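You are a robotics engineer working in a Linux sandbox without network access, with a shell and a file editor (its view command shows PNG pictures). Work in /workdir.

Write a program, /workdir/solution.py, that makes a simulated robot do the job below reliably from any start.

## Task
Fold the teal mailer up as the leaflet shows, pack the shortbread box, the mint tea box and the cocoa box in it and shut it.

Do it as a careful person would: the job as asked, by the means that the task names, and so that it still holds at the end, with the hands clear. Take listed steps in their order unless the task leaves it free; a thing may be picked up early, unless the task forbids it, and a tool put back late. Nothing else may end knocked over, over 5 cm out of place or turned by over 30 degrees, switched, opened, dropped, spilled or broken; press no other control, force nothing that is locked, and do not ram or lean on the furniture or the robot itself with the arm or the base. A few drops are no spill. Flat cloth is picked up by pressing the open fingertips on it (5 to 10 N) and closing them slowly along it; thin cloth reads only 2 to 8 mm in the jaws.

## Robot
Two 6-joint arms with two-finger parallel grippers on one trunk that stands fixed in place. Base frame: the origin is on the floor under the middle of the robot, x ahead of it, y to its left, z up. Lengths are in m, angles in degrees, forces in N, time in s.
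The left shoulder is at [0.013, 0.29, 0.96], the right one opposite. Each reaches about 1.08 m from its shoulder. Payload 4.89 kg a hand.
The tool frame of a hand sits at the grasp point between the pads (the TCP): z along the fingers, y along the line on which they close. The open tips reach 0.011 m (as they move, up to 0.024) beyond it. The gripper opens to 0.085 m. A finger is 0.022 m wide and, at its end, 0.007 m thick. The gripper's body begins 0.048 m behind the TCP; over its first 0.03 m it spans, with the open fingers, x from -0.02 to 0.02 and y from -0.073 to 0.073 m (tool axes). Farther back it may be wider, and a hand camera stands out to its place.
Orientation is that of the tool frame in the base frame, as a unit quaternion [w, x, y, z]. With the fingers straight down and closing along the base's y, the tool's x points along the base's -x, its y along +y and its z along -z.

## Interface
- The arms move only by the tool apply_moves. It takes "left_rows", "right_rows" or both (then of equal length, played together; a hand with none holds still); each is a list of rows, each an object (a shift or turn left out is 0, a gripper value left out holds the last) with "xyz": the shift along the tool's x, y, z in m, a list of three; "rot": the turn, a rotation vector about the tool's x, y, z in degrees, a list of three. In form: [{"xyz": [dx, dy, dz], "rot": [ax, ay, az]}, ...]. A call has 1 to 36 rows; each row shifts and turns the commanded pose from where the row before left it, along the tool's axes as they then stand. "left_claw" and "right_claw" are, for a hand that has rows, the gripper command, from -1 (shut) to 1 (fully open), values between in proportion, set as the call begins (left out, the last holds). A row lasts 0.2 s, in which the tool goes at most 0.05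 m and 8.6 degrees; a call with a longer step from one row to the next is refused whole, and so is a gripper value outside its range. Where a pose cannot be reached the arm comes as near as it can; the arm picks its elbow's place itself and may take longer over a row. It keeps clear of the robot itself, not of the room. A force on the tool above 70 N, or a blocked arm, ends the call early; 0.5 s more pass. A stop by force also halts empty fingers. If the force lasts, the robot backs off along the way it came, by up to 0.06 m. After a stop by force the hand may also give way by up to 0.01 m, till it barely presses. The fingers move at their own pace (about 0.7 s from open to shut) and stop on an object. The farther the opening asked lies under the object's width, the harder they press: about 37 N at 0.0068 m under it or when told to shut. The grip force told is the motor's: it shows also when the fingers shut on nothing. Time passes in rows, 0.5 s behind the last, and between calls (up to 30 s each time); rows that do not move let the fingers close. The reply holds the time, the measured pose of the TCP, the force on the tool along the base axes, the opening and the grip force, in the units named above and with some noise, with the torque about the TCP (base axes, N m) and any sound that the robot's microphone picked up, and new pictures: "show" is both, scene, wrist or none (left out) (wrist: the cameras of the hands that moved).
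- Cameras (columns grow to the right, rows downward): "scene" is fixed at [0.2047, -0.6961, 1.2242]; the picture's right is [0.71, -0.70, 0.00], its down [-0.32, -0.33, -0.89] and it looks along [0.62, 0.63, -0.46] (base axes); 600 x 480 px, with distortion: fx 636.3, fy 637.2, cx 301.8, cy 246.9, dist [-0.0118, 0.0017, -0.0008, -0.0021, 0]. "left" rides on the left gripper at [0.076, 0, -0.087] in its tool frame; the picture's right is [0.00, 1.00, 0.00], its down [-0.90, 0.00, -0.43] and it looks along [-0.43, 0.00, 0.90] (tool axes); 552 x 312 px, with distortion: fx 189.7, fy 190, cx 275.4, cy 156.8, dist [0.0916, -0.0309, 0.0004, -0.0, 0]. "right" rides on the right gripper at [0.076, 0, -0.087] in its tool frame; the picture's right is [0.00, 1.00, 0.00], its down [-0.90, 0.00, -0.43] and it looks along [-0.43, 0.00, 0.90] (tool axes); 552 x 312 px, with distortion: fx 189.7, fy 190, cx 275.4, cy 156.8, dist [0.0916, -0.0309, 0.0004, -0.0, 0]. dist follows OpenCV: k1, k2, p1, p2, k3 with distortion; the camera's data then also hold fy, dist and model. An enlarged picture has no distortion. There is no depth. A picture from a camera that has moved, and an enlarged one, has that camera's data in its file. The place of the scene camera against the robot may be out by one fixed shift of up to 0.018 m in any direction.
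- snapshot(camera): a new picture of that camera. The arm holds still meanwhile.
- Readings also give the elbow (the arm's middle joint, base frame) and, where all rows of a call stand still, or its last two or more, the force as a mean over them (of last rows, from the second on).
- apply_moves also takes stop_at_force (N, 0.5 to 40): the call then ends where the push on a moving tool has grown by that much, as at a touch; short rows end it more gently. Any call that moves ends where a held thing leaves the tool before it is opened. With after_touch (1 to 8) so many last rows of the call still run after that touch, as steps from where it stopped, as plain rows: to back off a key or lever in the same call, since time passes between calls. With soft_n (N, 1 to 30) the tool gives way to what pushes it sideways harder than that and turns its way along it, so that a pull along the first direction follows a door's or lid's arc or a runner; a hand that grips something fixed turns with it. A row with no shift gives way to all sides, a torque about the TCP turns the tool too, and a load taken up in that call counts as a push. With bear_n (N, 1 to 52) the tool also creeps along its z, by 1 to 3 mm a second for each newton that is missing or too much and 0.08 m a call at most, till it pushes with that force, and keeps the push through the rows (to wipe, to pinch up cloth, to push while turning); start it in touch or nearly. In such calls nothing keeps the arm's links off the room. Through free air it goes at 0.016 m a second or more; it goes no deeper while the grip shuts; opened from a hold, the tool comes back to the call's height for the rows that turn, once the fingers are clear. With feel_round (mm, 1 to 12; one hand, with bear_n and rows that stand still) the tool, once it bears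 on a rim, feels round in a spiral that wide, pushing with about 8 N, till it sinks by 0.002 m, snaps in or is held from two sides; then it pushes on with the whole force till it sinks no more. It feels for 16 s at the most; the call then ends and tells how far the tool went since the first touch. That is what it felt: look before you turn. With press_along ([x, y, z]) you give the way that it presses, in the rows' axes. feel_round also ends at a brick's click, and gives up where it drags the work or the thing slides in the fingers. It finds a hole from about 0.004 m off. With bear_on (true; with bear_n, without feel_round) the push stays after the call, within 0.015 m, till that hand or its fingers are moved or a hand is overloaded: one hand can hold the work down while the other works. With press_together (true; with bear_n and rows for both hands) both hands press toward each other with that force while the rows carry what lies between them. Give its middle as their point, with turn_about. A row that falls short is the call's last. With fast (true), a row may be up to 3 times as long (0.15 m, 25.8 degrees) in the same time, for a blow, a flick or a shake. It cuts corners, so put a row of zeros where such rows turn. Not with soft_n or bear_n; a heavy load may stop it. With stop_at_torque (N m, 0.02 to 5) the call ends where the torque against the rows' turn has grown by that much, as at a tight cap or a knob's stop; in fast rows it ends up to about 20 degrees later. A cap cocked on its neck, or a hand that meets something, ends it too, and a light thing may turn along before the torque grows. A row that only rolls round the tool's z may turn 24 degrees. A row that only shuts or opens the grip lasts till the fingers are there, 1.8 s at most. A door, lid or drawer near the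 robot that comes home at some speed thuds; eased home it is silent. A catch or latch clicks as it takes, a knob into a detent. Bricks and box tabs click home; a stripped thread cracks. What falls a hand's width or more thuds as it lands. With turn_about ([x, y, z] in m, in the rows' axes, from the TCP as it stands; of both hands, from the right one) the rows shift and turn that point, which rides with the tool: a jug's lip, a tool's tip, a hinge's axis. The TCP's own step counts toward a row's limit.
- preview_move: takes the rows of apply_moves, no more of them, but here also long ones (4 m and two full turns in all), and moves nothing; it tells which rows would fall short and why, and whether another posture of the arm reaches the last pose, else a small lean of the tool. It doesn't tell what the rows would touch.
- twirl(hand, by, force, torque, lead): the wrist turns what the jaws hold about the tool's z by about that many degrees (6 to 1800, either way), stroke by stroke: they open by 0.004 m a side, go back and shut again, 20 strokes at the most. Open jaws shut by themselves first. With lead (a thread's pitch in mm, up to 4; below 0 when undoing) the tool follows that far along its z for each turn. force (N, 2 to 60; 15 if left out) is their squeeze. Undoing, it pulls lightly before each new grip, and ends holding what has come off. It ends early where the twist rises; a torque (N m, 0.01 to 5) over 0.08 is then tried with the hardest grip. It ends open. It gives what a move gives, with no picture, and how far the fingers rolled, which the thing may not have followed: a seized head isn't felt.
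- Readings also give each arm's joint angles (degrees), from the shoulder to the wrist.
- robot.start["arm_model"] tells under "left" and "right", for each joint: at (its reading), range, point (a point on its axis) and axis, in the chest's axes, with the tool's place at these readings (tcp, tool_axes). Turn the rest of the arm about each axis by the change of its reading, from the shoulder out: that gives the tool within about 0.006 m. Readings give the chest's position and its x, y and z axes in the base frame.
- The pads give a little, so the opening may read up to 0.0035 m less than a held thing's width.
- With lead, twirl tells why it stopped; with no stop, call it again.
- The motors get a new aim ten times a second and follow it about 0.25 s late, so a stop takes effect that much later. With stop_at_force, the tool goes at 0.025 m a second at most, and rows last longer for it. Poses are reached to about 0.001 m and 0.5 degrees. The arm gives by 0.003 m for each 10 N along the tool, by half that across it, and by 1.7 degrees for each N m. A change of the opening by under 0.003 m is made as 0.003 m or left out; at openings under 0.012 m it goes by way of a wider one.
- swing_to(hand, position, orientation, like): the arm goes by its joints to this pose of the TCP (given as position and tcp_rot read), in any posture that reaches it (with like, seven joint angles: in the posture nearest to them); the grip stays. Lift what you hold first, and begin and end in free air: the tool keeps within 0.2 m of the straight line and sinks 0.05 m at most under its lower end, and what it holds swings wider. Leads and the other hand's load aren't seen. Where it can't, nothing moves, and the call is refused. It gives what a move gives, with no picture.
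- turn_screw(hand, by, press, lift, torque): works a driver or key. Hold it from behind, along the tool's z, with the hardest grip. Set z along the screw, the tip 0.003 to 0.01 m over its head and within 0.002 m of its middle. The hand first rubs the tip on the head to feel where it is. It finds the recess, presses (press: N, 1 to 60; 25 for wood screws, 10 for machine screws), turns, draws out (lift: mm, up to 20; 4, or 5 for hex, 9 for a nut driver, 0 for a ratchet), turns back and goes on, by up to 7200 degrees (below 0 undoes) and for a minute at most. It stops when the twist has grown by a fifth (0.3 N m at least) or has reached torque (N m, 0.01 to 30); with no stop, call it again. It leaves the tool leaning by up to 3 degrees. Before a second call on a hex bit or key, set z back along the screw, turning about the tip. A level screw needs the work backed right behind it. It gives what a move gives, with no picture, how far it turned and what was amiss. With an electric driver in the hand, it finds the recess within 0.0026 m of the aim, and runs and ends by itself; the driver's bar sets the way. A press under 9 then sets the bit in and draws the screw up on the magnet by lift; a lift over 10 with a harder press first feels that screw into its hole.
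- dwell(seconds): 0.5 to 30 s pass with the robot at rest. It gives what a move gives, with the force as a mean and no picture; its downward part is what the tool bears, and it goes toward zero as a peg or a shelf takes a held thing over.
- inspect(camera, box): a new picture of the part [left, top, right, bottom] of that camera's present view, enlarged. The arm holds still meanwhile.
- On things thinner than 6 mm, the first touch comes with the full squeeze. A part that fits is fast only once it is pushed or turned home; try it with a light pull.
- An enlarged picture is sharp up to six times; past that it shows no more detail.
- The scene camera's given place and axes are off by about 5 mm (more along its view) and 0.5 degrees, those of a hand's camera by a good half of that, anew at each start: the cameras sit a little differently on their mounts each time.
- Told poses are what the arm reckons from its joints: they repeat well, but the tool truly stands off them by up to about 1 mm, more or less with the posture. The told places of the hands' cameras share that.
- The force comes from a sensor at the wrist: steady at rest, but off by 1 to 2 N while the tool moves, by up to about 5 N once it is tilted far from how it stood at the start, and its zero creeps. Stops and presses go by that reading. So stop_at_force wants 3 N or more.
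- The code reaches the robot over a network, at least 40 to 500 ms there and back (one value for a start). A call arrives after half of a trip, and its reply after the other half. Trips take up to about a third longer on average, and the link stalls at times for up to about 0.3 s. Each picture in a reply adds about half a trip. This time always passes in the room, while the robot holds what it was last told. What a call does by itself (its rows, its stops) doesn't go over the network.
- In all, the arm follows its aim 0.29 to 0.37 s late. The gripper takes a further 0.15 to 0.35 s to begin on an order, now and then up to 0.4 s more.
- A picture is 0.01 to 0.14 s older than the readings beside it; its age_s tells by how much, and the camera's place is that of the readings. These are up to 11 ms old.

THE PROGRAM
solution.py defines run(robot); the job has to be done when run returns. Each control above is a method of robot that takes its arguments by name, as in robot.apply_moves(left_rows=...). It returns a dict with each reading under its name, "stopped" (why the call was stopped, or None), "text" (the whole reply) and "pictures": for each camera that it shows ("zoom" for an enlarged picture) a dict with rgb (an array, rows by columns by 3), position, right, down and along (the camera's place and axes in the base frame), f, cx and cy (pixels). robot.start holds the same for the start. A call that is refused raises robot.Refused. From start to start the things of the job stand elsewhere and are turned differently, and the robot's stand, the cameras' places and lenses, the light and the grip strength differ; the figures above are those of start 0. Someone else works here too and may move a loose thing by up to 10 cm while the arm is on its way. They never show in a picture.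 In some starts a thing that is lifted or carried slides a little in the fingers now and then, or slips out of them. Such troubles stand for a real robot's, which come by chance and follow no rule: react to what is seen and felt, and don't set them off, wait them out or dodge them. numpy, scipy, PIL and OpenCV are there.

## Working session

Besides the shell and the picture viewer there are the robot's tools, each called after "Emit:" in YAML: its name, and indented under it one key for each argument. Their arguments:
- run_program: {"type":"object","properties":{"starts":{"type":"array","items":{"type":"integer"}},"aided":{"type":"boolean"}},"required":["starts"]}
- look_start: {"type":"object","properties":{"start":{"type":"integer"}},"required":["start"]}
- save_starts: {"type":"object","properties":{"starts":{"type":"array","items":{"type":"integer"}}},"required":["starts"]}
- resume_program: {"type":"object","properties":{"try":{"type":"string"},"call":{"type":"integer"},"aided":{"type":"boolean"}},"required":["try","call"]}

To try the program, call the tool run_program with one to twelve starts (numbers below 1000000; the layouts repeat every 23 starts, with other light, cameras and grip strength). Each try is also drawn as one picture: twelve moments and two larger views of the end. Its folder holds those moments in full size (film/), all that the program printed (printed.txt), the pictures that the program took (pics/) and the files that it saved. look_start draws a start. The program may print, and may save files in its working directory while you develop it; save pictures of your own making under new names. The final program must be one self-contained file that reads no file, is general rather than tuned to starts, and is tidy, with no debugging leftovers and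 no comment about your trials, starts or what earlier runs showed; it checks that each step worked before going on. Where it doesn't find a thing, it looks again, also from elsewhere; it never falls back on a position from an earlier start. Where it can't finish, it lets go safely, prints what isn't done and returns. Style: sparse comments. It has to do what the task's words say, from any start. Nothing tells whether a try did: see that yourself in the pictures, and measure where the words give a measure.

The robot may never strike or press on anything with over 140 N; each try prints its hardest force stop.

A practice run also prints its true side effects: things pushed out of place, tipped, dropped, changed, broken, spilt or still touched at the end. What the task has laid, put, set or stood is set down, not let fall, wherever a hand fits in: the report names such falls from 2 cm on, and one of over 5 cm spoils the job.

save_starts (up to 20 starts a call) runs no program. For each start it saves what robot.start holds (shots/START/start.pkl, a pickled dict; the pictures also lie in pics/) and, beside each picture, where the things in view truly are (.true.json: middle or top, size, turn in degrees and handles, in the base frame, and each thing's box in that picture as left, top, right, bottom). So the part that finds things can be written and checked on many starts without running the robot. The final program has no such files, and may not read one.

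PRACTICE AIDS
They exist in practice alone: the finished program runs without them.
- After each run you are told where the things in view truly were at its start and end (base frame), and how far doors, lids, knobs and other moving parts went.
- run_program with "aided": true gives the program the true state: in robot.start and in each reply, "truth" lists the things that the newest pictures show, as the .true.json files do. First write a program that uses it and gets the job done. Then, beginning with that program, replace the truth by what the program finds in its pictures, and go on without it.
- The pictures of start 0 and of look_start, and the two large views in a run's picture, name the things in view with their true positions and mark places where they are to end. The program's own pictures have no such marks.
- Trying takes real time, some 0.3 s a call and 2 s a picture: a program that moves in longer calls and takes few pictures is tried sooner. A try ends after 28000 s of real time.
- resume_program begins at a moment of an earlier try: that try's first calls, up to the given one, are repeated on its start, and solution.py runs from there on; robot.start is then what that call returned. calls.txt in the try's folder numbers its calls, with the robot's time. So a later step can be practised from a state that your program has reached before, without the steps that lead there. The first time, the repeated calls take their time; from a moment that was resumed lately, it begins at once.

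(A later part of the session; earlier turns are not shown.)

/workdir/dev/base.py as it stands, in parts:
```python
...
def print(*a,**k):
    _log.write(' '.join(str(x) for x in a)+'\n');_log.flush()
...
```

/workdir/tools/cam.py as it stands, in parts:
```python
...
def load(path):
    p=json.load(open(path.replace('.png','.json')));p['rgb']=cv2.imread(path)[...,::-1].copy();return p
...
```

View /workdir/v/m.png

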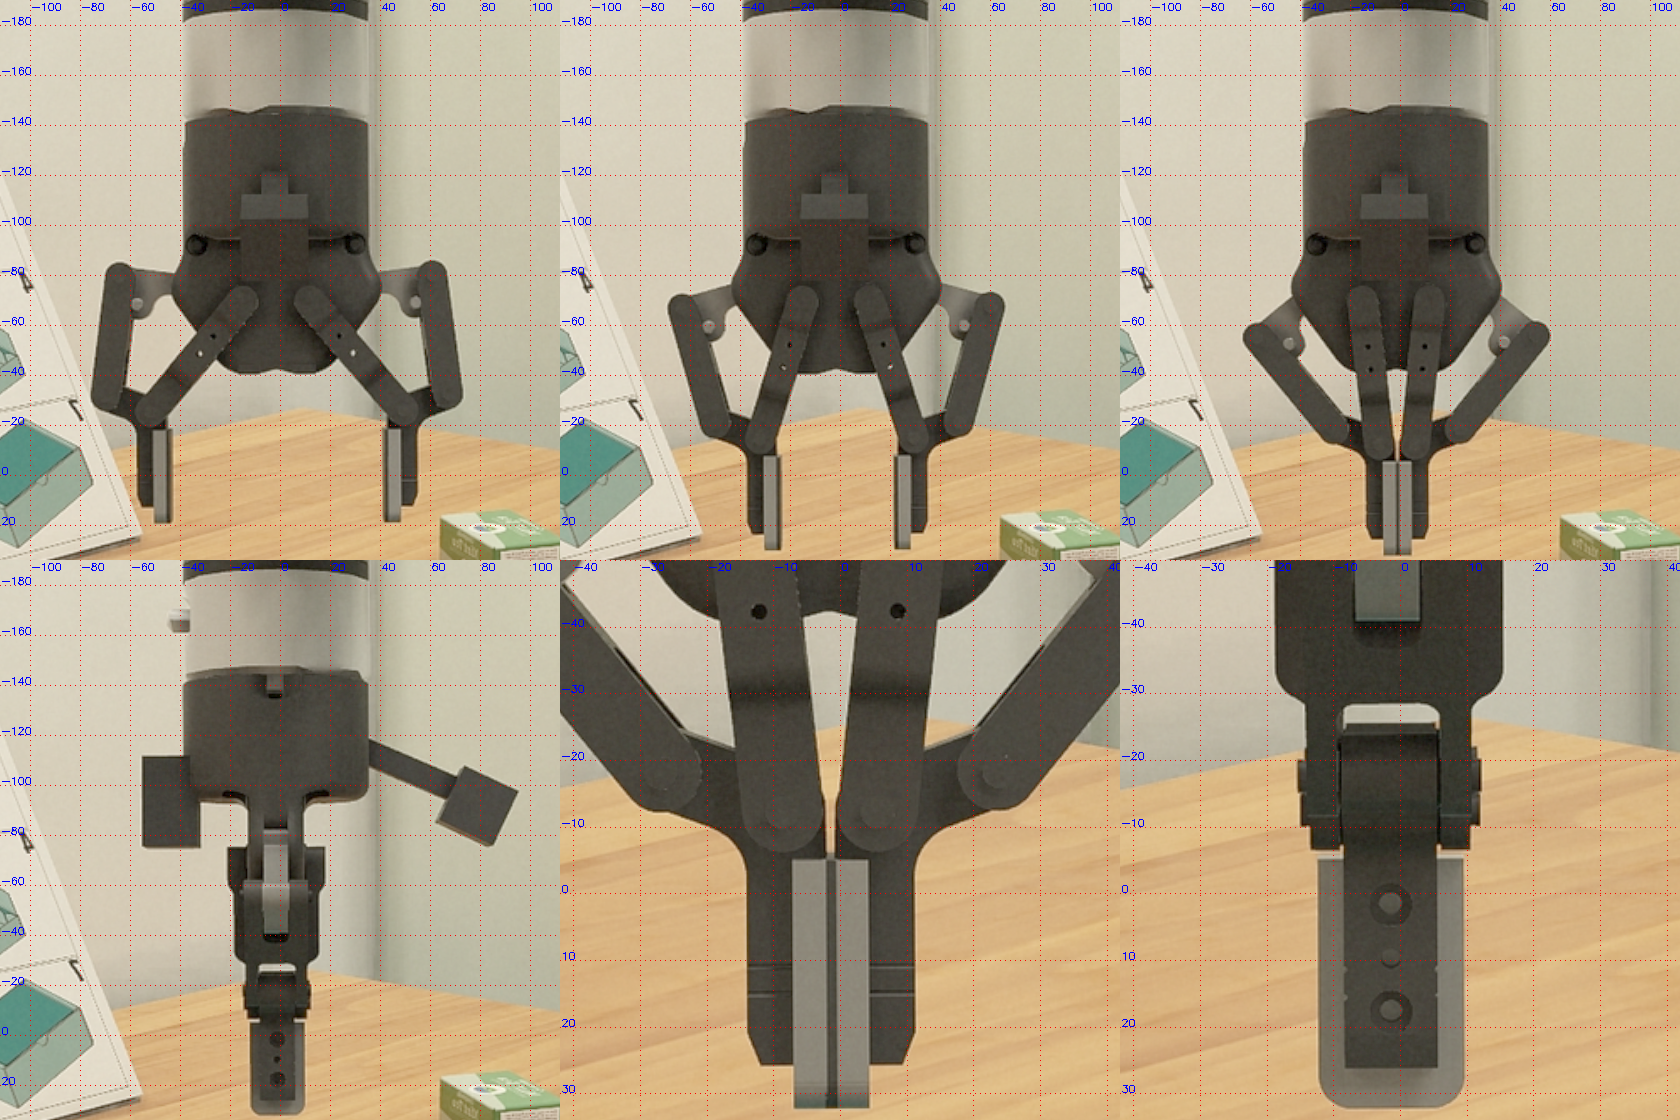

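```bash
cd /workdir; ls; ls dev tools runs shots; cat mk.sh last.sh; cat dev/base.py
```

```text
dev
last.sh
mk.sh
pics
runs
shots
solution.py
start0
tools
v
dev:
base.py
e1.py
e2.py
e3.py
e4.py
e5.py
e6.py
e7.py
e8.py

runs:
002_start4
003_start19
004_start19
005_start19
006_start19
007_start12
008_start12
009_start12
010_start12
011_start12
012_start12
013_start19
014_start19
015_start19

shots:
0
1
10
11
12
13
14
15
16
17
18
19
2
3
4
5
6
7
8
9

tools:
cam.py
geo.py
#!/bin/bash
cd /workdir; for f in "$@"; do cat dev/$f.py; done > solution.py; python3 -c "import ast;ast.parse(open('solution.py').read())"
#!/bin/bash
cd /workdir; d=$(ls -d runs/* | sort -V | tail -1); echo $d; date; cat $d/printed.txt $(find $d -name log.txt) | cut -c1-420
import numpy as np, cv2, pickle, time
from scipy.spatial.transform import Rotation as Rot
np.set_printoptions(precision=4,suppress=True,linewidth=160)
_log=open('log.txt','w')
def print(*a,**k):
    _log.write(' '.join(str(x) for x in a)+'\n');_log.flush()
def V(*a): return np.array(a,float)
def unit(v): v=np.asarray(v,float); return v/np.linalg.norm(v)
def rotm(axis,deg): return Rot.from_rotvec(unit(axis)*np.radians(deg)).as_matrix()
def pose(p,R):
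    T=np.eye(4);T[:3,:3]=R;T[:3,3]=p;return T
def axes(z,x=None,y=None):
    z=unit(z)
    if x is not None:
        x=unit(np.asarray(x,float)-z*np.dot(x,z));y=np.cross(z,x)
    else:
        y=unit(np.asarray(y,float)-z*np.dot(y,z));x=np.cross(y,z)
    return np.column_stack([x,y,z])
def interp(A,B,t):
    rv=Rot.from_matrix(A[:3,:3].T@B[:3,:3]).as_rotvec()
    return pose(A[:3,3]+(B[:3,3]-A[:3,3])*t,A[:3,:3]@Rot.from_rotvec(rv*t).as_matrix())
def dist(A,B):
    return np.linalg.norm(A[:3,3]-B[:3,3]),np.degrees(Rot.from_matrix(A[:3,:3].T@B[:3,:3]).magnitude())
H=('left','right')
class Bot:
    def __init__(s,robot):
        s.r=robot;s.last=dict(robot.start);s.T={}
        s.cmd={h:s.meas(h) for h in H};s.note(robot.start)
    def note(s,r):
        s.last.update(r)
        for t in r.get('truth') or []: s.T[t['name'].replace('teal mailer ','')]=t
    def meas(s,h):
        q=s.last[h+'_tcp_rot'];return pose(s.last[h+'_position'],Rot.from_quat([*q[1:],q[0]]).as_matrix())
    def force(s,h): return np.array(s.last[h+'_ft_force'])
    def go(s,left=None,right=None,step=0.04,turn=8.0,wait=0,claws={},**kw):
        goals={h:(g if isinstance(g,list) else [g]) for h,g in (('left',left),('right',right)) if g is not None}
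        n=max(len(g) for g in goals.values())
        seq={h:[s.cmd[h]] for h in goals}
        for i in range(n):
            A={h:seq[h][-1] for h in goals};B={h:g[min(i,len(g)-1)] for h,g in goals.items()}
            k=max(1,*[int(np.ceil(max(dist(A[h],B[h])[0]/step,dist(A[h],B[h])[1]/turn)-1e-6)) for h in goals])
            for h in goals: seq[h]+=[interp(A[h],B[h],(j+1)/k) for j in range(k)]
        for h in goals: seq[h]+=[seq[h][-1]]*wait
        N=len(next(iter(seq.values())))-1
        for h in goals:
            for T in seq[h][1:]:
                a=ik(h,T)
                if a is None or (a[0]<LO).any() or (a[0]>HI).any(): raise RuntimeError(f'ik {h} {T[:3,3]} {None if a is None else a[0]}')
        show=kw.pop('show',None)
        for a in range(0,N,36):
            b=min(N,a+36);args=dict(kw)
            for h in goals:
                rows=[]
                for i in range(a,b):
                    D=np.linalg.inv(seq[h][i])@seq[h][i+1]
                    rows.append({'xyz':D[:3,3].tolist(),'rot':np.degrees(Rot.from_matrix(D[:3,:3]).as_rotvec()).tolist()})
                args[h+'_rows']=rows
                if h in claws: args[h+'_claw']=claws[h]
            if show and b==N: args['show']=show
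            r=s.r.apply_moves(**args);s.note(r)
            for h in goals: s.cmd[h]=s.meas(h) if (r['stopped'] or 'bear_n' in kw or 'soft_n' in kw) else seq[h][b]
            if r['stopped']:
                if 'as was asked' not in r['stopped']: print('STOPPED',r['stopped'])
                break
            extra=[l for l in r['text'].split('\n') if not l.startswith(('time_s','left_','right_','chest','left joints','right joints'))]
            if extra: print('  TEXT',extra)
            if any('out of reach' in l for l in extra): raise RuntimeError('reach')
            for h in goals:
                d=dist(s.cmd[h],s.meas(h))
                if d[0]>0.01 or d[1]>5: print('  OFF',h,d);s.cmd[h]=s.meas(h)
        return r
    def claw(s,h,w,n=1):
        return s.go(**{h:s.cmd[h]},wait=n-1,claws={h:float(np.clip(w/0.0425-1,-1,1))})
    def snap(s,cam='scene'):
        r=s.r.snapshot(camera=cam);s.note(r);return r['pictures'][cam]
    def zoom(s,cam,box):
        r=s.r.inspect(camera=cam,box=[int(v) for v in box]);s.note(r);return r['pictures']['zoom']
    def mailer(s):
        m=s.T['teal mailer'];return pose([m['centre'][0],m['centre'][1],0.74],rotm([0,0,1],m['yaw']))
    def angles(s):
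        return {k:v['now'] for k,v in s.T.items() if 'now' in v and abs(v['now'])>0.5}
    def st(s,tag=''):
        print(tag,'t',s.last['time_s'],*[f"| {h[0]} err {np.round((s.meas(h)[:3,3]-s.cmd[h][:3,3])*1000,1)} F {s.force(h)} w {s.last[h+'_grip_width']}" for h in H])
DOWN=axes([0,0,-1],x=[-1,0,0])
LO=V(-170,-95,2,-66,-170,-175);HI=V(170,112,164,273,170,175)
MIR=np.diag([1.,-1,1])
def ik(h,T,flip=False):
    """joint angles and the points shoulder, elbow, wrist1, wrist2, wrist3"""
    p,R=T[:3,3],T[:3,:3]
    if h=='left': p,R=MIR@p,MIR@R@MIR
    S=V(0.06,-0.42,0.96);z=R[:,2];w=p-0.242*z-S
    r=np.hypot(w[0],w[1])
    if r<0.14: return None
    q1=np.arctan2(w[1],w[0])-np.arcsin(0.134/r)
    A=rotm([0,0,1],np.degrees(q1));zl=A.T@z;wl=A.T@w
    q5=np.arccos(np.clip(zl[1],-1,1))*(-1 if flip else 1)
    s=np.sin(q5)
    if abs(s)<1e-6: return None
    ph=np.arctan2(-zl[0]/s,-zl[2]/s)
    u=V(np.cos(ph),0,-np.sin(ph));w1=wl-0.1*u
    d=np.hypot(w1[0],w1[2]);c=(d*d-0.425**2-0.392**2)/(2*0.425*0.392)
    if abs(c)>1: return None
    q3=np.arccos(c);q2=np.arctan2(w1[0],w1[2])-np.arctan2(0.392*np.sin(q3),0.425+0.392*np.cos(q3))
    q4=(np.degrees(q2+q3-ph)+76)%360-76
    B=A@rotm([0,1,0],np.degrees(ph))@rotm([-1,0,0],np.degrees(q5))
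    x=B.T@R[:,0];q6=np.arctan2(x[2],-x[0])
    q=V(np.degrees(q1),np.degrees(q2),np.degrees(q3),q4,np.degrees(q5),np.degrees(q6))
    pts=np.array([V(0,0.138,0),V(0.425*np.sin(q2),0.138,0.425*np.cos(q2)),V(0.425*np.sin(q2),0.007,0.425*np.cos(q2)),V(w1[0],0.007,w1[2]),w1,wl])@A.T+S
    if h=='left': pts=pts@MIR
    return q,pts

def up(T,dz,dx=0,dy=0):
    T=T.copy();T[:3,3]+=(dx,dy,dz);return T
def tip(p,R,off=(0,0,0.0)):
    return pose(np.asarray(p,float)-R@np.asarray(off,float),R)
def fitM(b):
    """mailer pose from the true pivots (finer than the rounded yaw)"""
    M=b.mailer();P={'front wall':(0,-58.9),'back wall':(0,58.9),'left outer wall':(-93.2,0),'right outer wall':(93.2,0)}
    return M
def drag(b,h,grab,goal,force=10):
    """press the open fingers on the base at grab (mailer xy) and bring the mailer to goal"""
    for it in range(4):
        M=b.mailer();d=dist(M,goal)
        print('drag',M[:2,3],b.T['teal mailer']['yaw'])
        if d[0]<0.004 and d[1]<1.5: break
        best=None
        for roll in (0,90,180,270):
            G=pose([*grab,0.014],rotm([0,0,1],roll)@axes([0,0,-1],x=[0,-1,0]))
            q=[ik(h,X@G) for X in (M,interp(M,goal,0.5),goal)]
            if any(a is None for a in q): continue
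            q=[a[0][5] for a in q]
            if abs(q[0]-q[1])>120 or abs(q[2]-q[1])>120: continue
            c=max(map(abs,q))
            if best is None or c<best[0]: best=(c,G)
        G=best[1]
        b.go(**{h:[up(M@G,0.04),up(M@G,0.002)]},claws={h:1})
        b.go(**{h:up(M@G,-0.003)},step=0.002)
        b.go(**{h:up(goal@G,-0.003)},step=0.02,turn=5)
        b.go(**{h:up(goal@G,0.04)},show='wrist')
def bear(b,h,n=25):
    d=b.cmd[h][:3,:3].T@V(0,0,-1)
    r=b.go(**{h:b.cmd[h]},wait=5,bear_n=n,bear_on=True,press_along=d.tolist());b.st('bear')
```

```bash
cd /workdir; cat tools/cam.py tools/geo.py; ls start0 start0/pics shots/0 shots/0/pics; cat dev/e8.py
```

```text
import numpy as np, cv2, json, pickle
def project(pic,P):
    d=np.asarray(P,float)-np.asarray(pic['position'])
    z=d@np.asarray(pic['along']);zz=np.where(z>1e-3,z,np.nan)
    x=d@np.asarray(pic['right'])/zz;y=d@np.asarray(pic['down'])/zz
    if pic.get('dist') is not None:
        k1,k2,p1,p2,k3=pic['dist'];r2=x*x+y*y
        bad=r2>3.2
        s=1+k1*r2+k2*r2*r2+k3*r2**3
        x,y=x*s+2*p1*x*y+p2*(r2+2*x*x),y*s+p1*(r2+2*y*y)+2*p2*x*y
        x=np.where(bad,np.nan,x)
    return np.stack([pic['f']*x+pic['cx'],pic.get('fy',pic['f'])*y+pic['cy']],-1)
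def ortho(pic,o,ex,ey,w,h):
    u,v=np.meshgrid(np.arange(w),np.arange(h))
    P=np.asarray(o)+u[...,None]*np.asarray(ex)+v[...,None]*np.asarray(ey)
    uv=np.nan_to_num(project(pic,P),nan=-10).astype(np.float32)
    return cv2.remap(pic['rgb'],uv[...,0],uv[...,1],cv2.INTER_LINEAR)
def load(path):
    p=json.load(open(path.replace('.png','.json')));p['rgb']=cv2.imread(path)[...,::-1].copy();return p
def save(path,rgb): cv2.imwrite(path,np.ascontiguousarray(rgb[...,::-1]))
import json,pickle,numpy as np,collections
D=collections.defaultdict(lambda:collections.defaultdict(list))
for s in range(20):
    T={}
    for c in ['scene','left','right']:
        for t in json.load(open(f'shots/{s}/pics/000_{c}.true.json'))['things']: T[t['name']]=t
    m=T['teal mailer'];a=np.radians(m['yaw']);R=np.array([[np.cos(a),np.sin(a),0],[-np.sin(a),np.cos(a),0],[0,0,1]]);c=np.array(m['centre'])
    for n,t in T.items():
        if 'moves' in t:
            D[n]['c'].append(R@(np.array(t['centre'])-c));D[n]['p'].append(R@(np.array(t['pivot'])-c));D[n]['a'].append(R@np.array(t['axis']))
            if 'handles' in t: D[n]['h'].append(R@(np.array(t['handles'][0])-c))
np.set_printoptions(precision=1,suppress=True)
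for n in sorted(D): print(n,len(D[n]['c']),{k:(np.mean(v,0)*(1000 if k!='a' else 1)) for k,v in D[n].items()})
shots/0:
pics
start.pkl

shots/0/pics:
000_left.json
000_left.png
000_left.true.json
000_right.json
000_right.png
000_right.true.json
000_scene.json
000_scene.png
000_scene.true.json

start0:
pics

start0/pics:
000_left.json
000_left.png
000_right.json
000_right.png
000_scene.json
000_scene.png
def proj(pic,P):
    d=P-pic['position'];z=d@pic['along'];return V(pic['f']*(d@pic['right'])/z+pic['cx'],pic['f']*(d@pic['down'])/z+pic['cy'])
def run(robot):
    b=Bot(robot);sc=robot.start['pictures']['scene']
    b.go(left=pose([0.4,0.5,1.05],DOWN));out=[]
    p=V(0.72,-0.12,0.87);v=unit(p+V(0,0,0.05)-sc['position'])
    z=unit(V(0,0,-1)+v*v[2])
    for R,ws in ((axes(z,x=-v),(0.085,0.045,0.0)),(axes(z,y=v),(0.0,))):
        for w in ws:
            b.go(right=pose(p,R),claws={'right':w/0.0425-1},wait=6)
            for s,o in ((115,-0.06),(45,-0.01)):
                c=proj(sc,p+o*z);pic=b.zoom('scene',[c[0]-s*1.25,max(0,c[1]-s),c[0]+s*1.25,c[1]+s]);out.append((pic,b.meas('right'),w))
    pickle.dump(out,open('g.pkl','wb'))
    for tilt in (50,60,70,80,90):
        for az in (0,30,60,90):
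            d=V(np.cos(np.radians(az)),np.sin(np.radians(az)),0)*np.sin(np.radians(tilt))+V(0,0,-np.cos(np.radians(tilt)))
            T=pose([0.54,-0.1,0.75],axes(d,x=np.cross(d,[0,0,1])*-1))
            D=np.linalg.inv(b.cmd['right'])@T
            r=robot.preview_move(right_rows=[{'xyz':D[:3,3].tolist(),'rot':np.degrees(Rot.from_matrix(D[:3,:3]).as_rotvec()).tolist()}])
            print(tilt,az,ik('right',T)[0].round(),r['text'][:110])
```

View /workdir/start0/pics/000_scene.png

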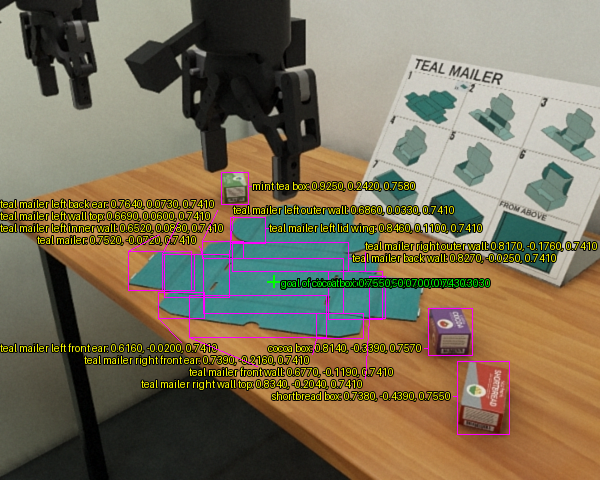

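```bash
cd /workdir; ls v pics runs/014_start19 runs/014_start19/*; cat shots/0/pics/000_scene.true.json | python3 -c "
import json,sys
d=json.load(sys.stdin)
for k,v in d.items():
    if k!='things': print(k,v)
for t in d['things']: print(t)"
```

```text
runs/014_start19/calls.txt
runs/014_start19/film.png
runs/014_start19/log.txt
runs/014_start19/printed.txt
runs/014_start19/solution.py

pics:

runs/014_start19:
calls.txt
film
film.png
log.txt
pics
printed.txt
solution.py

runs/014_start19/film:
00_87s.png
01_92s.png
02_103s.png
03_115s.png
04_133s.png
05_166s.png
06_169s.png
07_207s.png
08_213s.png
09_219s.png
10_227s.png
11_241s.png

runs/014_start19/pics:
049_scene.json
049_scene.png
050_scene.json
050_scene.png
056_left.json
056_left.png
058_scene.json
058_scene.png
059_left.json
059_left.png
062_scene.json
062_scene.png
063_left.json
063_left.png
066_scene.json
066_scene.png
067_left.json
067_left.png
070_scene.json
070_scene.png
071_left.json
071_left.png
074_scene.json
074_scene.png
075_scene.json
075_scene.png
076_scene.json
076_scene.png
077_scene.json
077_scene.png
078_scene.json
078_scene.png
079_scene.json
079_scene.png
080_scene.json
080_scene.png
081_scene.json
081_scene.png

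v:
m.png
time_s 0.0
{'name': 'teal mailer', 'centre': [0.752, -0.072, 0.741], 'size': [0.186, 0.118, 0.003], 'yaw': -58.0, 'tilt': 0, 'foot_top_z': [0.74, 0.743], 'box': [203, 258, 343, 313]}
{'name': 'shortbread box', 'centre': [0.738, -0.439, 0.755], 'size': [0.08, 0.045, 0.03], 'yaw': -154.0, 'tilt': 0, 'foot_top_z': [0.74, 0.77], 'box': [457, 361, 509, 434]}
{'name': 'teal mailer inside', 'top': [0.755, -0.07, 0.743], 'size': [0.142, 0.091], 'yaw': -58.0}
{'name': 'mint tea box', 'centre': [0.925, 0.242, 0.758], 'size': [0.075, 0.045, 0.036], 'yaw': 56.0, 'tilt': 0, 'foot_top_z': [0.74, 0.776], 'box': [221, 172, 248, 204]}
{'name': 'cocoa box', 'centre': [0.814, -0.339, 0.757], 'size': [0.06, 0.042, 0.034], 'yaw': -134.0, 'tilt': 0, 'foot_top_z': [0.74, 0.774], 'box': [428, 308, 472, 355]}
{'name': 'teal mailer left inner wall', 'centre': [0.652, 0.088, 0.741], 'handles': [[0.64, 0.106, 0.741]], 'moves': 'turns', 'axis': [0.85, 0.53, 0.0], 'pivot': [0.667, 0.063, 0.741], 'now': 0.0, 'shut_open': [90.0, 0.0], 'box': [128, 251, 191, 290]}
{'name': 'teal mailer left wall top', 'centre': [0.669, 0.06, 0.741], 'moves': 'turns', 'axis': [0.85, 0.53, 0.0], 'pivot': [0.671, 0.057, 0.741], 'now': 0.0, 'shut_open': [90.0, 0.0], 'box': [162, 254, 194, 290]}
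{'name': 'teal mailer left front ear', 'centre': [0.616, -0.02, 0.741], 'handles': [[0.608, 0.0, 0.741]], 'moves': 'turns', 'axis': [0.85, 0.53, 0.0], 'pivot': [0.628, -0.043, 0.741], 'now': -0.0, 'shut_open': [90.0, 0.0], 'box': [158, 292, 204, 318]}
{'name': 'teal mailer left outer wall', 'centre': [0.686, 0.033, 0.741], 'moves': 'turns', 'axis': [0.85, 0.53, 0.0], 'pivot': [0.702, 0.007, 0.741], 'now': -0.0, 'shut_open': [90.0, 0.0], 'box': [164, 254, 229, 297]}
{'name': 'teal mailer left back ear', 'centre': [0.764, 0.073, 0.741], 'handles': [[0.749, 0.089, 0.741]], 'moves': 'turns', 'axis': [0.85, 0.53, 0.0], 'pivot': [0.779, 0.052, 0.741], 'now': 0.0, 'shut_open': [90.0, 0.0], 'box': [202, 241, 243, 258]}
{'name': 'teal mailer right front ear', 'centre': [0.739, -0.216, 0.741], 'handles': [[0.754, -0.232, 0.741]], 'moves': 'turns', 'axis': [-0.85, -0.53, 0.0], 'pivot': [0.724, -0.195, 0.741], 'now': -0.0, 'shut_open': [90.0, 0.0], 'box': [316, 313, 363, 338]}
{'name': 'teal mailer front wall', 'centre': [0.677, -0.119, 0.741], 'moves': 'turns', 'axis': [-0.53, 0.85, 0.0], 'pivot': [0.702, -0.103, 0.741], 'now': 0.0, 'shut_open': [90.0, 0.0], 'box': [189, 295, 326, 337]}
{'name': 'teal mailer left lid wing', 'centre': [0.846, 0.11, 0.741], 'handles': [[0.846, 0.134, 0.741]], 'moves': 'turns', 'axis': [0.85, 0.53, 0.0], 'pivot': [0.855, 0.09, 0.741], 'now': 0.0, 'shut_open': [90.0, 0.0], 'box': [230, 217, 265, 243]}
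{'name': 'teal mailer back wall', 'centre': [0.827, -0.025, 0.741], 'moves': 'turns', 'axis': [0.53, -0.85, 0.0], 'pivot': [0.802, -0.04, 0.741], 'now': -0.0, 'shut_open': [90.0, 0.0], 'box': [232, 242, 348, 271]}
{'name': 'teal mailer right outer wall', 'centre': [0.817, -0.176, 0.741], 'moves': 'turns', 'axis': [-0.85, -0.53, 0.0], 'pivot': [0.801, -0.151, 0.741], 'now': -0.0, 'shut_open': [90.0, 0.0], 'box': [328, 271, 382, 319]}
{'name': 'teal mailer right wall top', 'centre': [0.834, -0.204, 0.741], 'moves': 'turns', 'axis': [-0.85, -0.53, 0.0], 'pivot': [0.832, -0.201, 0.741], 'now': 0.0, 'shut_open': [90.0, 0.0], 'box': [369, 276, 385, 318]}
```

```bash
cd /workdir; for r in 003_start19 004_start19 007_start12; do echo == $r; cat runs/$r/log.txt runs/$r/printed.txt 2>/dev/null | cut -c1-220 | head -30; done; sed -n '/^def run/,$p' runs/007_start12/solution.py | head -50
```

```text
== 003_start19
 t 1.8 | l err [-0.9  0.5  0.2] F [ 0.8  0.5 -0.2] w 0.0853 | r err [ 0.3 -0.2  0. ] F [1.1 0.6 0.1] w 0.0853
time_s: 1.8
left_position: [0.4991, 0.3505, 1.0502]
left_tcp_rot: [0.001, 0.0, 1.0, -0.002]
left_ft_force: [0.8, 0.5, -0.2]
left_wrist_torque: [-0.07, 0.11, 0.01]
left_grip_width: 0.0853
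left_grasp_force: 0.0
left_joint angles: [-8.7, -7.9, 0.0, 111.0, 103.1, 89.7, -8.7]
left_elbow: [0.003, 0.4041, 1.3811]
right_position: [0.6003, -0.4002, 1.05]
right_tcp_rot: [0.001, 0.0, 1.0, 0.0]
right_ft_force: [1.1, 0.6, 0.1]
right_wrist_torque: [-0.08, 0.17, -0.01]
right_grip_width: 0.0853
right_grasp_force: 0.0
right_joint angles: [-12.3, 5.7, 0.0, 97.7, 103.5, 90.0, -12.3]
right_elbow: [0.103, -0.4222, 1.383]
left joints allow a turn about the tool's z of: [160.0, -180.0]
right joints allow a turn about the tool's z of: [180.0, -160.0]
chest position: [-0.0, 0.0001, 0.9601]
chest axes: [[1.0, 0.0001, 0.0], [-0.0001, 1.0, 0.0], [0.0, 0.0, 1.0]]
 t 5.3 | l err [ 0.1  0.4 -0.3] F [0.7 0.8 0.3] w 0.0853 | r err [-38.8 -77.4  29.3] F [ 1.8  2.1 -0.5] w 0.0853
[ 0.0822 -0.003  -0.9966]
 t 11.0 | l err [ 0.  -0.2 -0.1] F [ 0.5 -0.6 -0.1] w 0.0853 | r err [-38.8 -78.3  28.6] F [ 2.3  1.6 -0.5] w 0.0853
[ 0.0807 -0.0005 -0.9968]
 t 15.6 | l err [-0.3  0.3  0. ] F [ 0.5 -0.3  0.5] w 0.0853 | r err [-159.  -160.2   35.1] F [ 2.   1.  -0.2] w 0.0853
[ 0.0838 -0.0011 -0.9965]
 t 21.0 | l err [-0.2  0.1 -0.1] F [ 1.  -0.2  0.5] w 0.0853 | r err [-157.9 -159.9   15.4] F [ 2.1  1.4 -0.2] w 0.0853
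[ 0.0869 -0.0009 -0.9963]
== 004_start19
 t 5.0 | l err [ 0.  -0.1 -0.3] F [1.1 0.1 0.3] w 0.0853 | r err [ 0.4 -1.1 -0.1] F [-0.2  0.4  0.8] w 0.0853
STOPPED stopped in row 12 (right hand): the force on the tool changed by as much as was asked; the commanded pose now lies on the row's line, as far along as the tool got
touch t 8.3 | l err [ 0.2 -0.1 -0.3] F [ 1.  -0.2  0.4] w 0.0853 | r err [0. 0. 0.] F [ 1.  -0.6  0.8] w 0.0853
[ 0.7224 -0.1058  0.7538]
still t 11.0 | l err [ 0.1 -0.1 -0.3] F [ 1.1 -0.2  0.4] w 0.0853 | r err [-0.5  0.5 -0.1] F [ 2.1 -1.6  2. ] w 0.0853
[ 0.7219 -0.1053  0.7537]
press t 12.9 | l err [ 0.  -0.1 -0.2] F [ 0.9 -0.2  0.2] w 0.0853 | r err [-0.5  0.9  1.2] F [ 1.4 -1.2  5.3] w 0.0853
[ 0.7219 -0.1049  0.754 ]
press t 14.7 | l err [ 0.  -0.1 -0.2] F [ 1.1 -0.2  0.4] w 0.0853 | r err [-0.5  0.9  2.1] F [ 0.3 -1.5  7.1] w 0.0855
[ 0.7219 -0.1049  0.7539]
drag t 17.8 | l err [ 0.  -0.1 -0.3] F [ 1.1 -0.1  0.5] w 0.0853 | r err [1.2 0.8 2.1] F [ 3.2 -1.   5.8] w 0.0853
{'name': 'teal mailer', 'centre': [0.679, -0.104, 0.741], 'size': [0.186, 0.118, 0.003], 'yaw': -93.0, 'tilt': 0, 'foot_top_z': [0.74, 0.743]}
drag t 20.9 | l err [ 0.1 -0.1 -0.3] F [1.2 0.  0.4] w 0.0853 | r err [1.2 0.2 2. ] F [ 3.5 -0.4  6.1] w 0.0855
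{'name': 'teal mailer', 'centre': [0.64, -0.104, 0.741], 'size': [0.186, 0.118, 0.003], 'yaw': -93.0, 'tilt': 0, 'foot_top_z': [0.74, 0.743]}
STOPPED stopped in row 6 (right hand): the force on the tool changed by as much as was asked; the commanded pose now lies on the row's line, as far along as the tool got
touch closed t 28.9 | l err [ 0.2 -0.1 -0.3] F [0.8 0.1 0.4] w 0.0853 | r err [0. 0. 0.] F [ 0.4 -0.2  1.1] w 0.0
[ 0.6222 -0.1054  0.7668]
 t 34.5 | l err [ 0.2 -0.2 -0.3] F [0.4 0.7 1.1] w 0.0853 | r err [0.2 0.8 0.3] F [ 0.2 -0.4 -0.6] w 0.0
STOPPED stopped in row 8 (right hand): the force on the tool changed by as much as was asked; the commanded pose now lies on the row's line, as far along as the tool got
touch tilted t 37.0 | l err [ 0.2 -0.1 -0.3] F [0.3 0.7 1.2] w 0.0853 | r err [0. 0. 0.] F [ 0.4 -0.3  0.3] w 0.0
[ 0.6562 -0.1554  0.7689]
  TEXT ['left hand out of reach, approached as far as the arm can: row 20 (row 20: joint 6 at its end (1 is at the shoulder); short by 0.005 m and 3.0 degrees)']
  OFF left (np.float64(0.021183985580746304), np.float64(10.5444253341793))
  TEXT ['left hand out of reach, approached as far as the arm can: row 1 (row 1: joint 6 at its end (1 is at the shoulder); short by 0.022 m and 5.0 degrees)']
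  OFF left (np.float64(0.05480441120455977), np.float64(10.265261116707128))
  TEXT ['left hand out of reach, approached as far as the arm can: row 2 (row 2: joint 6 at its end (1 is at the shoulder); short by 0.031 m and 6.0 degrees)']
  OFF left (np.float64(0.062255185952324814), np.float64(8.841727490141437))
below t 44.8 | l err [0. 0. 0.] F [-0.1 -0.8  0.6] w 0.0 | r err [-0.1  0.1  0. ] F [-0.4 -0.6  0.7] w 0.0
  TEXT ['left hand out of reach, approached as far as the arm can: row 1 (row 1: joint 6 at its end (1 is at the shoulder); short by 0.01 m and 4.0 degrees)']
  OFF left (np.float64(0.03472795448300269), np.float64(8.253076510654354))
== 007_start12
drag [ 0.75  -0.165] -2.0
drag [ 0.693 -0.116] -4.0
drag [ 0.671 -0.094] -4.0
drag [ 0.665 -0.087] -3.0
{'name': 'teal mailer', 'centre': [0.662, -0.082, 0.741], 'size': [0.186, 0.118, 0.003], 'yaw': -2.0, 'tilt': 0, 'foot_top_z': [0.74, 0.743]}
def run(robot):
    b=Bot(robot)
    b.go(left=pose([0.45,0.3,1.0],DOWN))
    drag(b,'right',(0,0.02),pose([0.66,-0.08,0.74],rotm([0,0,1],0)))
    M=b.mailer();print(b.T['teal mailer'])
    R=DOWN@rotm([0,1,0],12)
    b.go(left=pose([0.35,0.5,1.05],DOWN))
    for cx,cy in [(-0.16,0.0),(-0.05,-0.07),(-0.08,0.09),(-0.06,0.2)]:
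        c=(M@V(cx,cy,0,1))[:3]+V(0,0,0.22)
        r=b.go(right=pose(c-R@V(0.076,0,-0.087),R),wait=1,show='wrist')
        for box in ([186,60,366,165],[216,80,336,150]):
            b.zoom('right',box)
    pickle.dump(b.T,open('T.pkl','wb'))
```

```bash
cd /workdir; python3 - <<'E'
import json,numpy as np,pickle
for s in range(20):
    T={}
    for c in ['scene','left','right']:
        for t in json.load(open(f'shots/{s}/pics/000_{c}.true.json'))['things']: T[t['name']]=t
    st=pickle.load(open(f'shots/{s}/start.pkl','rb'))
    f=lambda n:(f"{T[n]['centre'][0]:.2f},{T[n]['centre'][1]:.2f},{T[n]['yaw']:.0f}" if n in T else '-')
    print(s,'M',f('teal mailer'),'S',f('shortbread box'),'T',f('mint tea box'),'C',f('cocoa box'),'cam',np.round(st['pictures']['scene']['position'],2),'L',np.round(st['left_position'],2),'R',np.round(st['right_position'],2),[n for n in T if 'mailer' not in n and 'box' not in n])
print(st.keys(),st['pictures']['scene'].keys())
E
```

```text
0 M 0.75,-0.07,-58 S 0.74,-0.44,-154 T 0.93,0.24,56 C 0.81,-0.34,-134 cam [ 0.2  -0.7   1.22] L [0.55 0.1  1.04] R [ 0.53 -0.3   1.04] []
1 M 0.76,-0.15,-29 S 0.87,-0.36,68 T 0.69,0.20,140 C 1.01,-0.38,23 cam [0.62 0.47 1.55] L [0.55 0.09 1.06] R [ 0.62 -0.43  1.03] []
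2 M 0.76,-0.12,-63 S 0.81,-0.49,-58 T 0.93,0.17,128 C 0.82,-0.38,5 cam [ 0.28 -0.8   1.14] L [0.64 0.06 0.97] R [ 0.52 -0.36  1.02] []
3 M 0.76,-0.09,-95 S 0.90,-0.44,-106 T 0.94,0.23,176 C 1.04,-0.37,88 cam [ 0.61 -0.89  1.2 ] L [0.62 0.18 1.03] R [ 0.66 -0.37  0.98] []
4 M 0.86,-0.10,127 S 0.67,-0.47,80 T 0.91,0.12,-88 C 0.87,-0.41,103 cam [ 0.17 -0.82  1.13] L [0.64 0.1  0.99] R [ 0.5  -0.42  1.06] []
5 M 0.78,-0.16,-2 S 0.94,-0.37,-171 T 0.88,0.20,144 C 0.80,-0.38,-166 cam [ 0.3  -0.75  1.25] L [0.54 0.14 1.08] R [ 0.52 -0.41  1.08] []
6 M 0.73,-0.14,-71 S 0.92,-0.36,163 T 0.91,0.20,-107 C 0.76,-0.41,-32 cam [0.24 0.48 1.22] L [0.54 0.13 1.06] R [ 0.5  -0.38  0.98] []
7 M 0.70,-0.03,-81 S 0.88,-0.24,35 T 0.77,0.31,13 C 0.95,-0.35,-113 cam [ 0.29 -0.72  1.2 ] L [0.53 0.19 1.04] R [ 0.63 -0.36  1.04] []
8 M 0.77,-0.25,-62 S 0.75,-0.48,170 T 0.84,0.26,-38 C 0.98,-0.35,75 cam [ 0.42 -0.91  1.16] L [0.61 0.11 1.07] R [ 0.59 -0.42  1.08] []
9 M 0.73,-0.18,107 S 0.72,-0.43,161 T 0.85,0.08,-36 C 0.95,-0.38,152 cam [ 0.54 -0.89  1.24] L [0.55 0.1  1.05] R [ 0.57 -0.39  0.99] []
10 M 0.75,-0.03,-104 S 0.96,-0.44,-15 T 0.85,0.22,72 C 0.82,-0.33,82 cam [0.15 0.51 1.09] L [0.54 0.15 1.06] R [ 0.58 -0.33  1.07] []
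11 M 0.78,-0.03,-140 S 0.80,-0.34,-152 T 0.84,0.23,-80 C 0.93,-0.41,-135 cam [ 0.61 -0.86  1.24] L [0.69 0.27 1.05] R [ 0.63 -0.29  1.05] []
12 M 0.75,-0.17,-2 S 0.82,-0.38,-123 T 0.95,0.10,71 C 1.01,-0.36,-66 cam [ 0.29 -0.79  1.08] L [0.55 0.13 1.01] R [ 0.63 -0.37  1.03] []
13 M 0.84,-0.06,89 S 0.93,-0.35,73 T 1.00,0.19,-64 C 0.67,-0.28,-165 cam [ 0.2  -0.7   1.13] L [0.61 0.12 1.03] R [ 0.52 -0.34  1.03] []
14 M 0.68,-0.18,-113 S 0.72,-0.41,42 T 0.96,0.17,-144 C 0.86,-0.43,-46 cam [ 0.36 -0.89  1.12] L [0.55 0.12 1.03] R [ 0.59 -0.52  1.08] []
15 M 0.68,-0.15,-78 S 0.93,-0.44,-47 T 0.93,0.16,-79 C 0.92,-0.30,23 cam [ 0.25 -0.86  1.07] L [0.59 0.14 0.99] R [ 0.52 -0.4   1.01] []
16 M 0.75,-0.18,36 S 0.78,-0.44,122 T 0.91,0.12,-88 C 0.97,-0.31,21 cam [ 0.54 -0.89  1.25] L [0.67 0.15 1.02] R [ 0.59 -0.47  1.06] []
17 M 0.80,-0.00,146 S 0.93,-0.26,99 T 0.90,0.20,1 C 0.80,-0.33,-37 cam [ 0.25 -0.7   1.06] L [0.52 0.21 1.07] R [ 0.54 -0.35  0.98] []
18 M 0.74,-0.06,-65 S 1.00,-0.32,83 T 0.98,0.24,-76 C 0.83,-0.35,100 cam [ 0.37 -0.8   1.06] L [0.53 0.17 1.05] R [ 0.61 -0.34  0.98] []
19 M 0.72,-0.10,-92 S 0.72,-0.38,-18 T 0.83,0.19,29 C 0.96,-0.35,-90 cam [ 0.2  -0.71  1.05] L [0.54 0.17 1.05] R [ 0.63 -0.39  1.05] []
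dict_keys(['stopped', 'text', 'time_s', 'left_position', 'left_tcp_rot', 'left_ft_force', 'left_wrist_torque', 'left_grip_width', 'left_grasp_force', 'left_joint angles', 'left_elbow', 'right_position', 'right_tcp_rot', 'right_ft_force', 'right_wrist_torque', 'right_grip_width', 'right_grasp_force', 'right_joint angles', 'right_elbow', 'chest position', 'chest axes', 'pictures', 'arm_model']) dict_keys(['position', 'right', 'down', 'along', 'f', 'cx', 'cy', 'fy', 'dist', 'model', 'age_s', 'rgb'])
```

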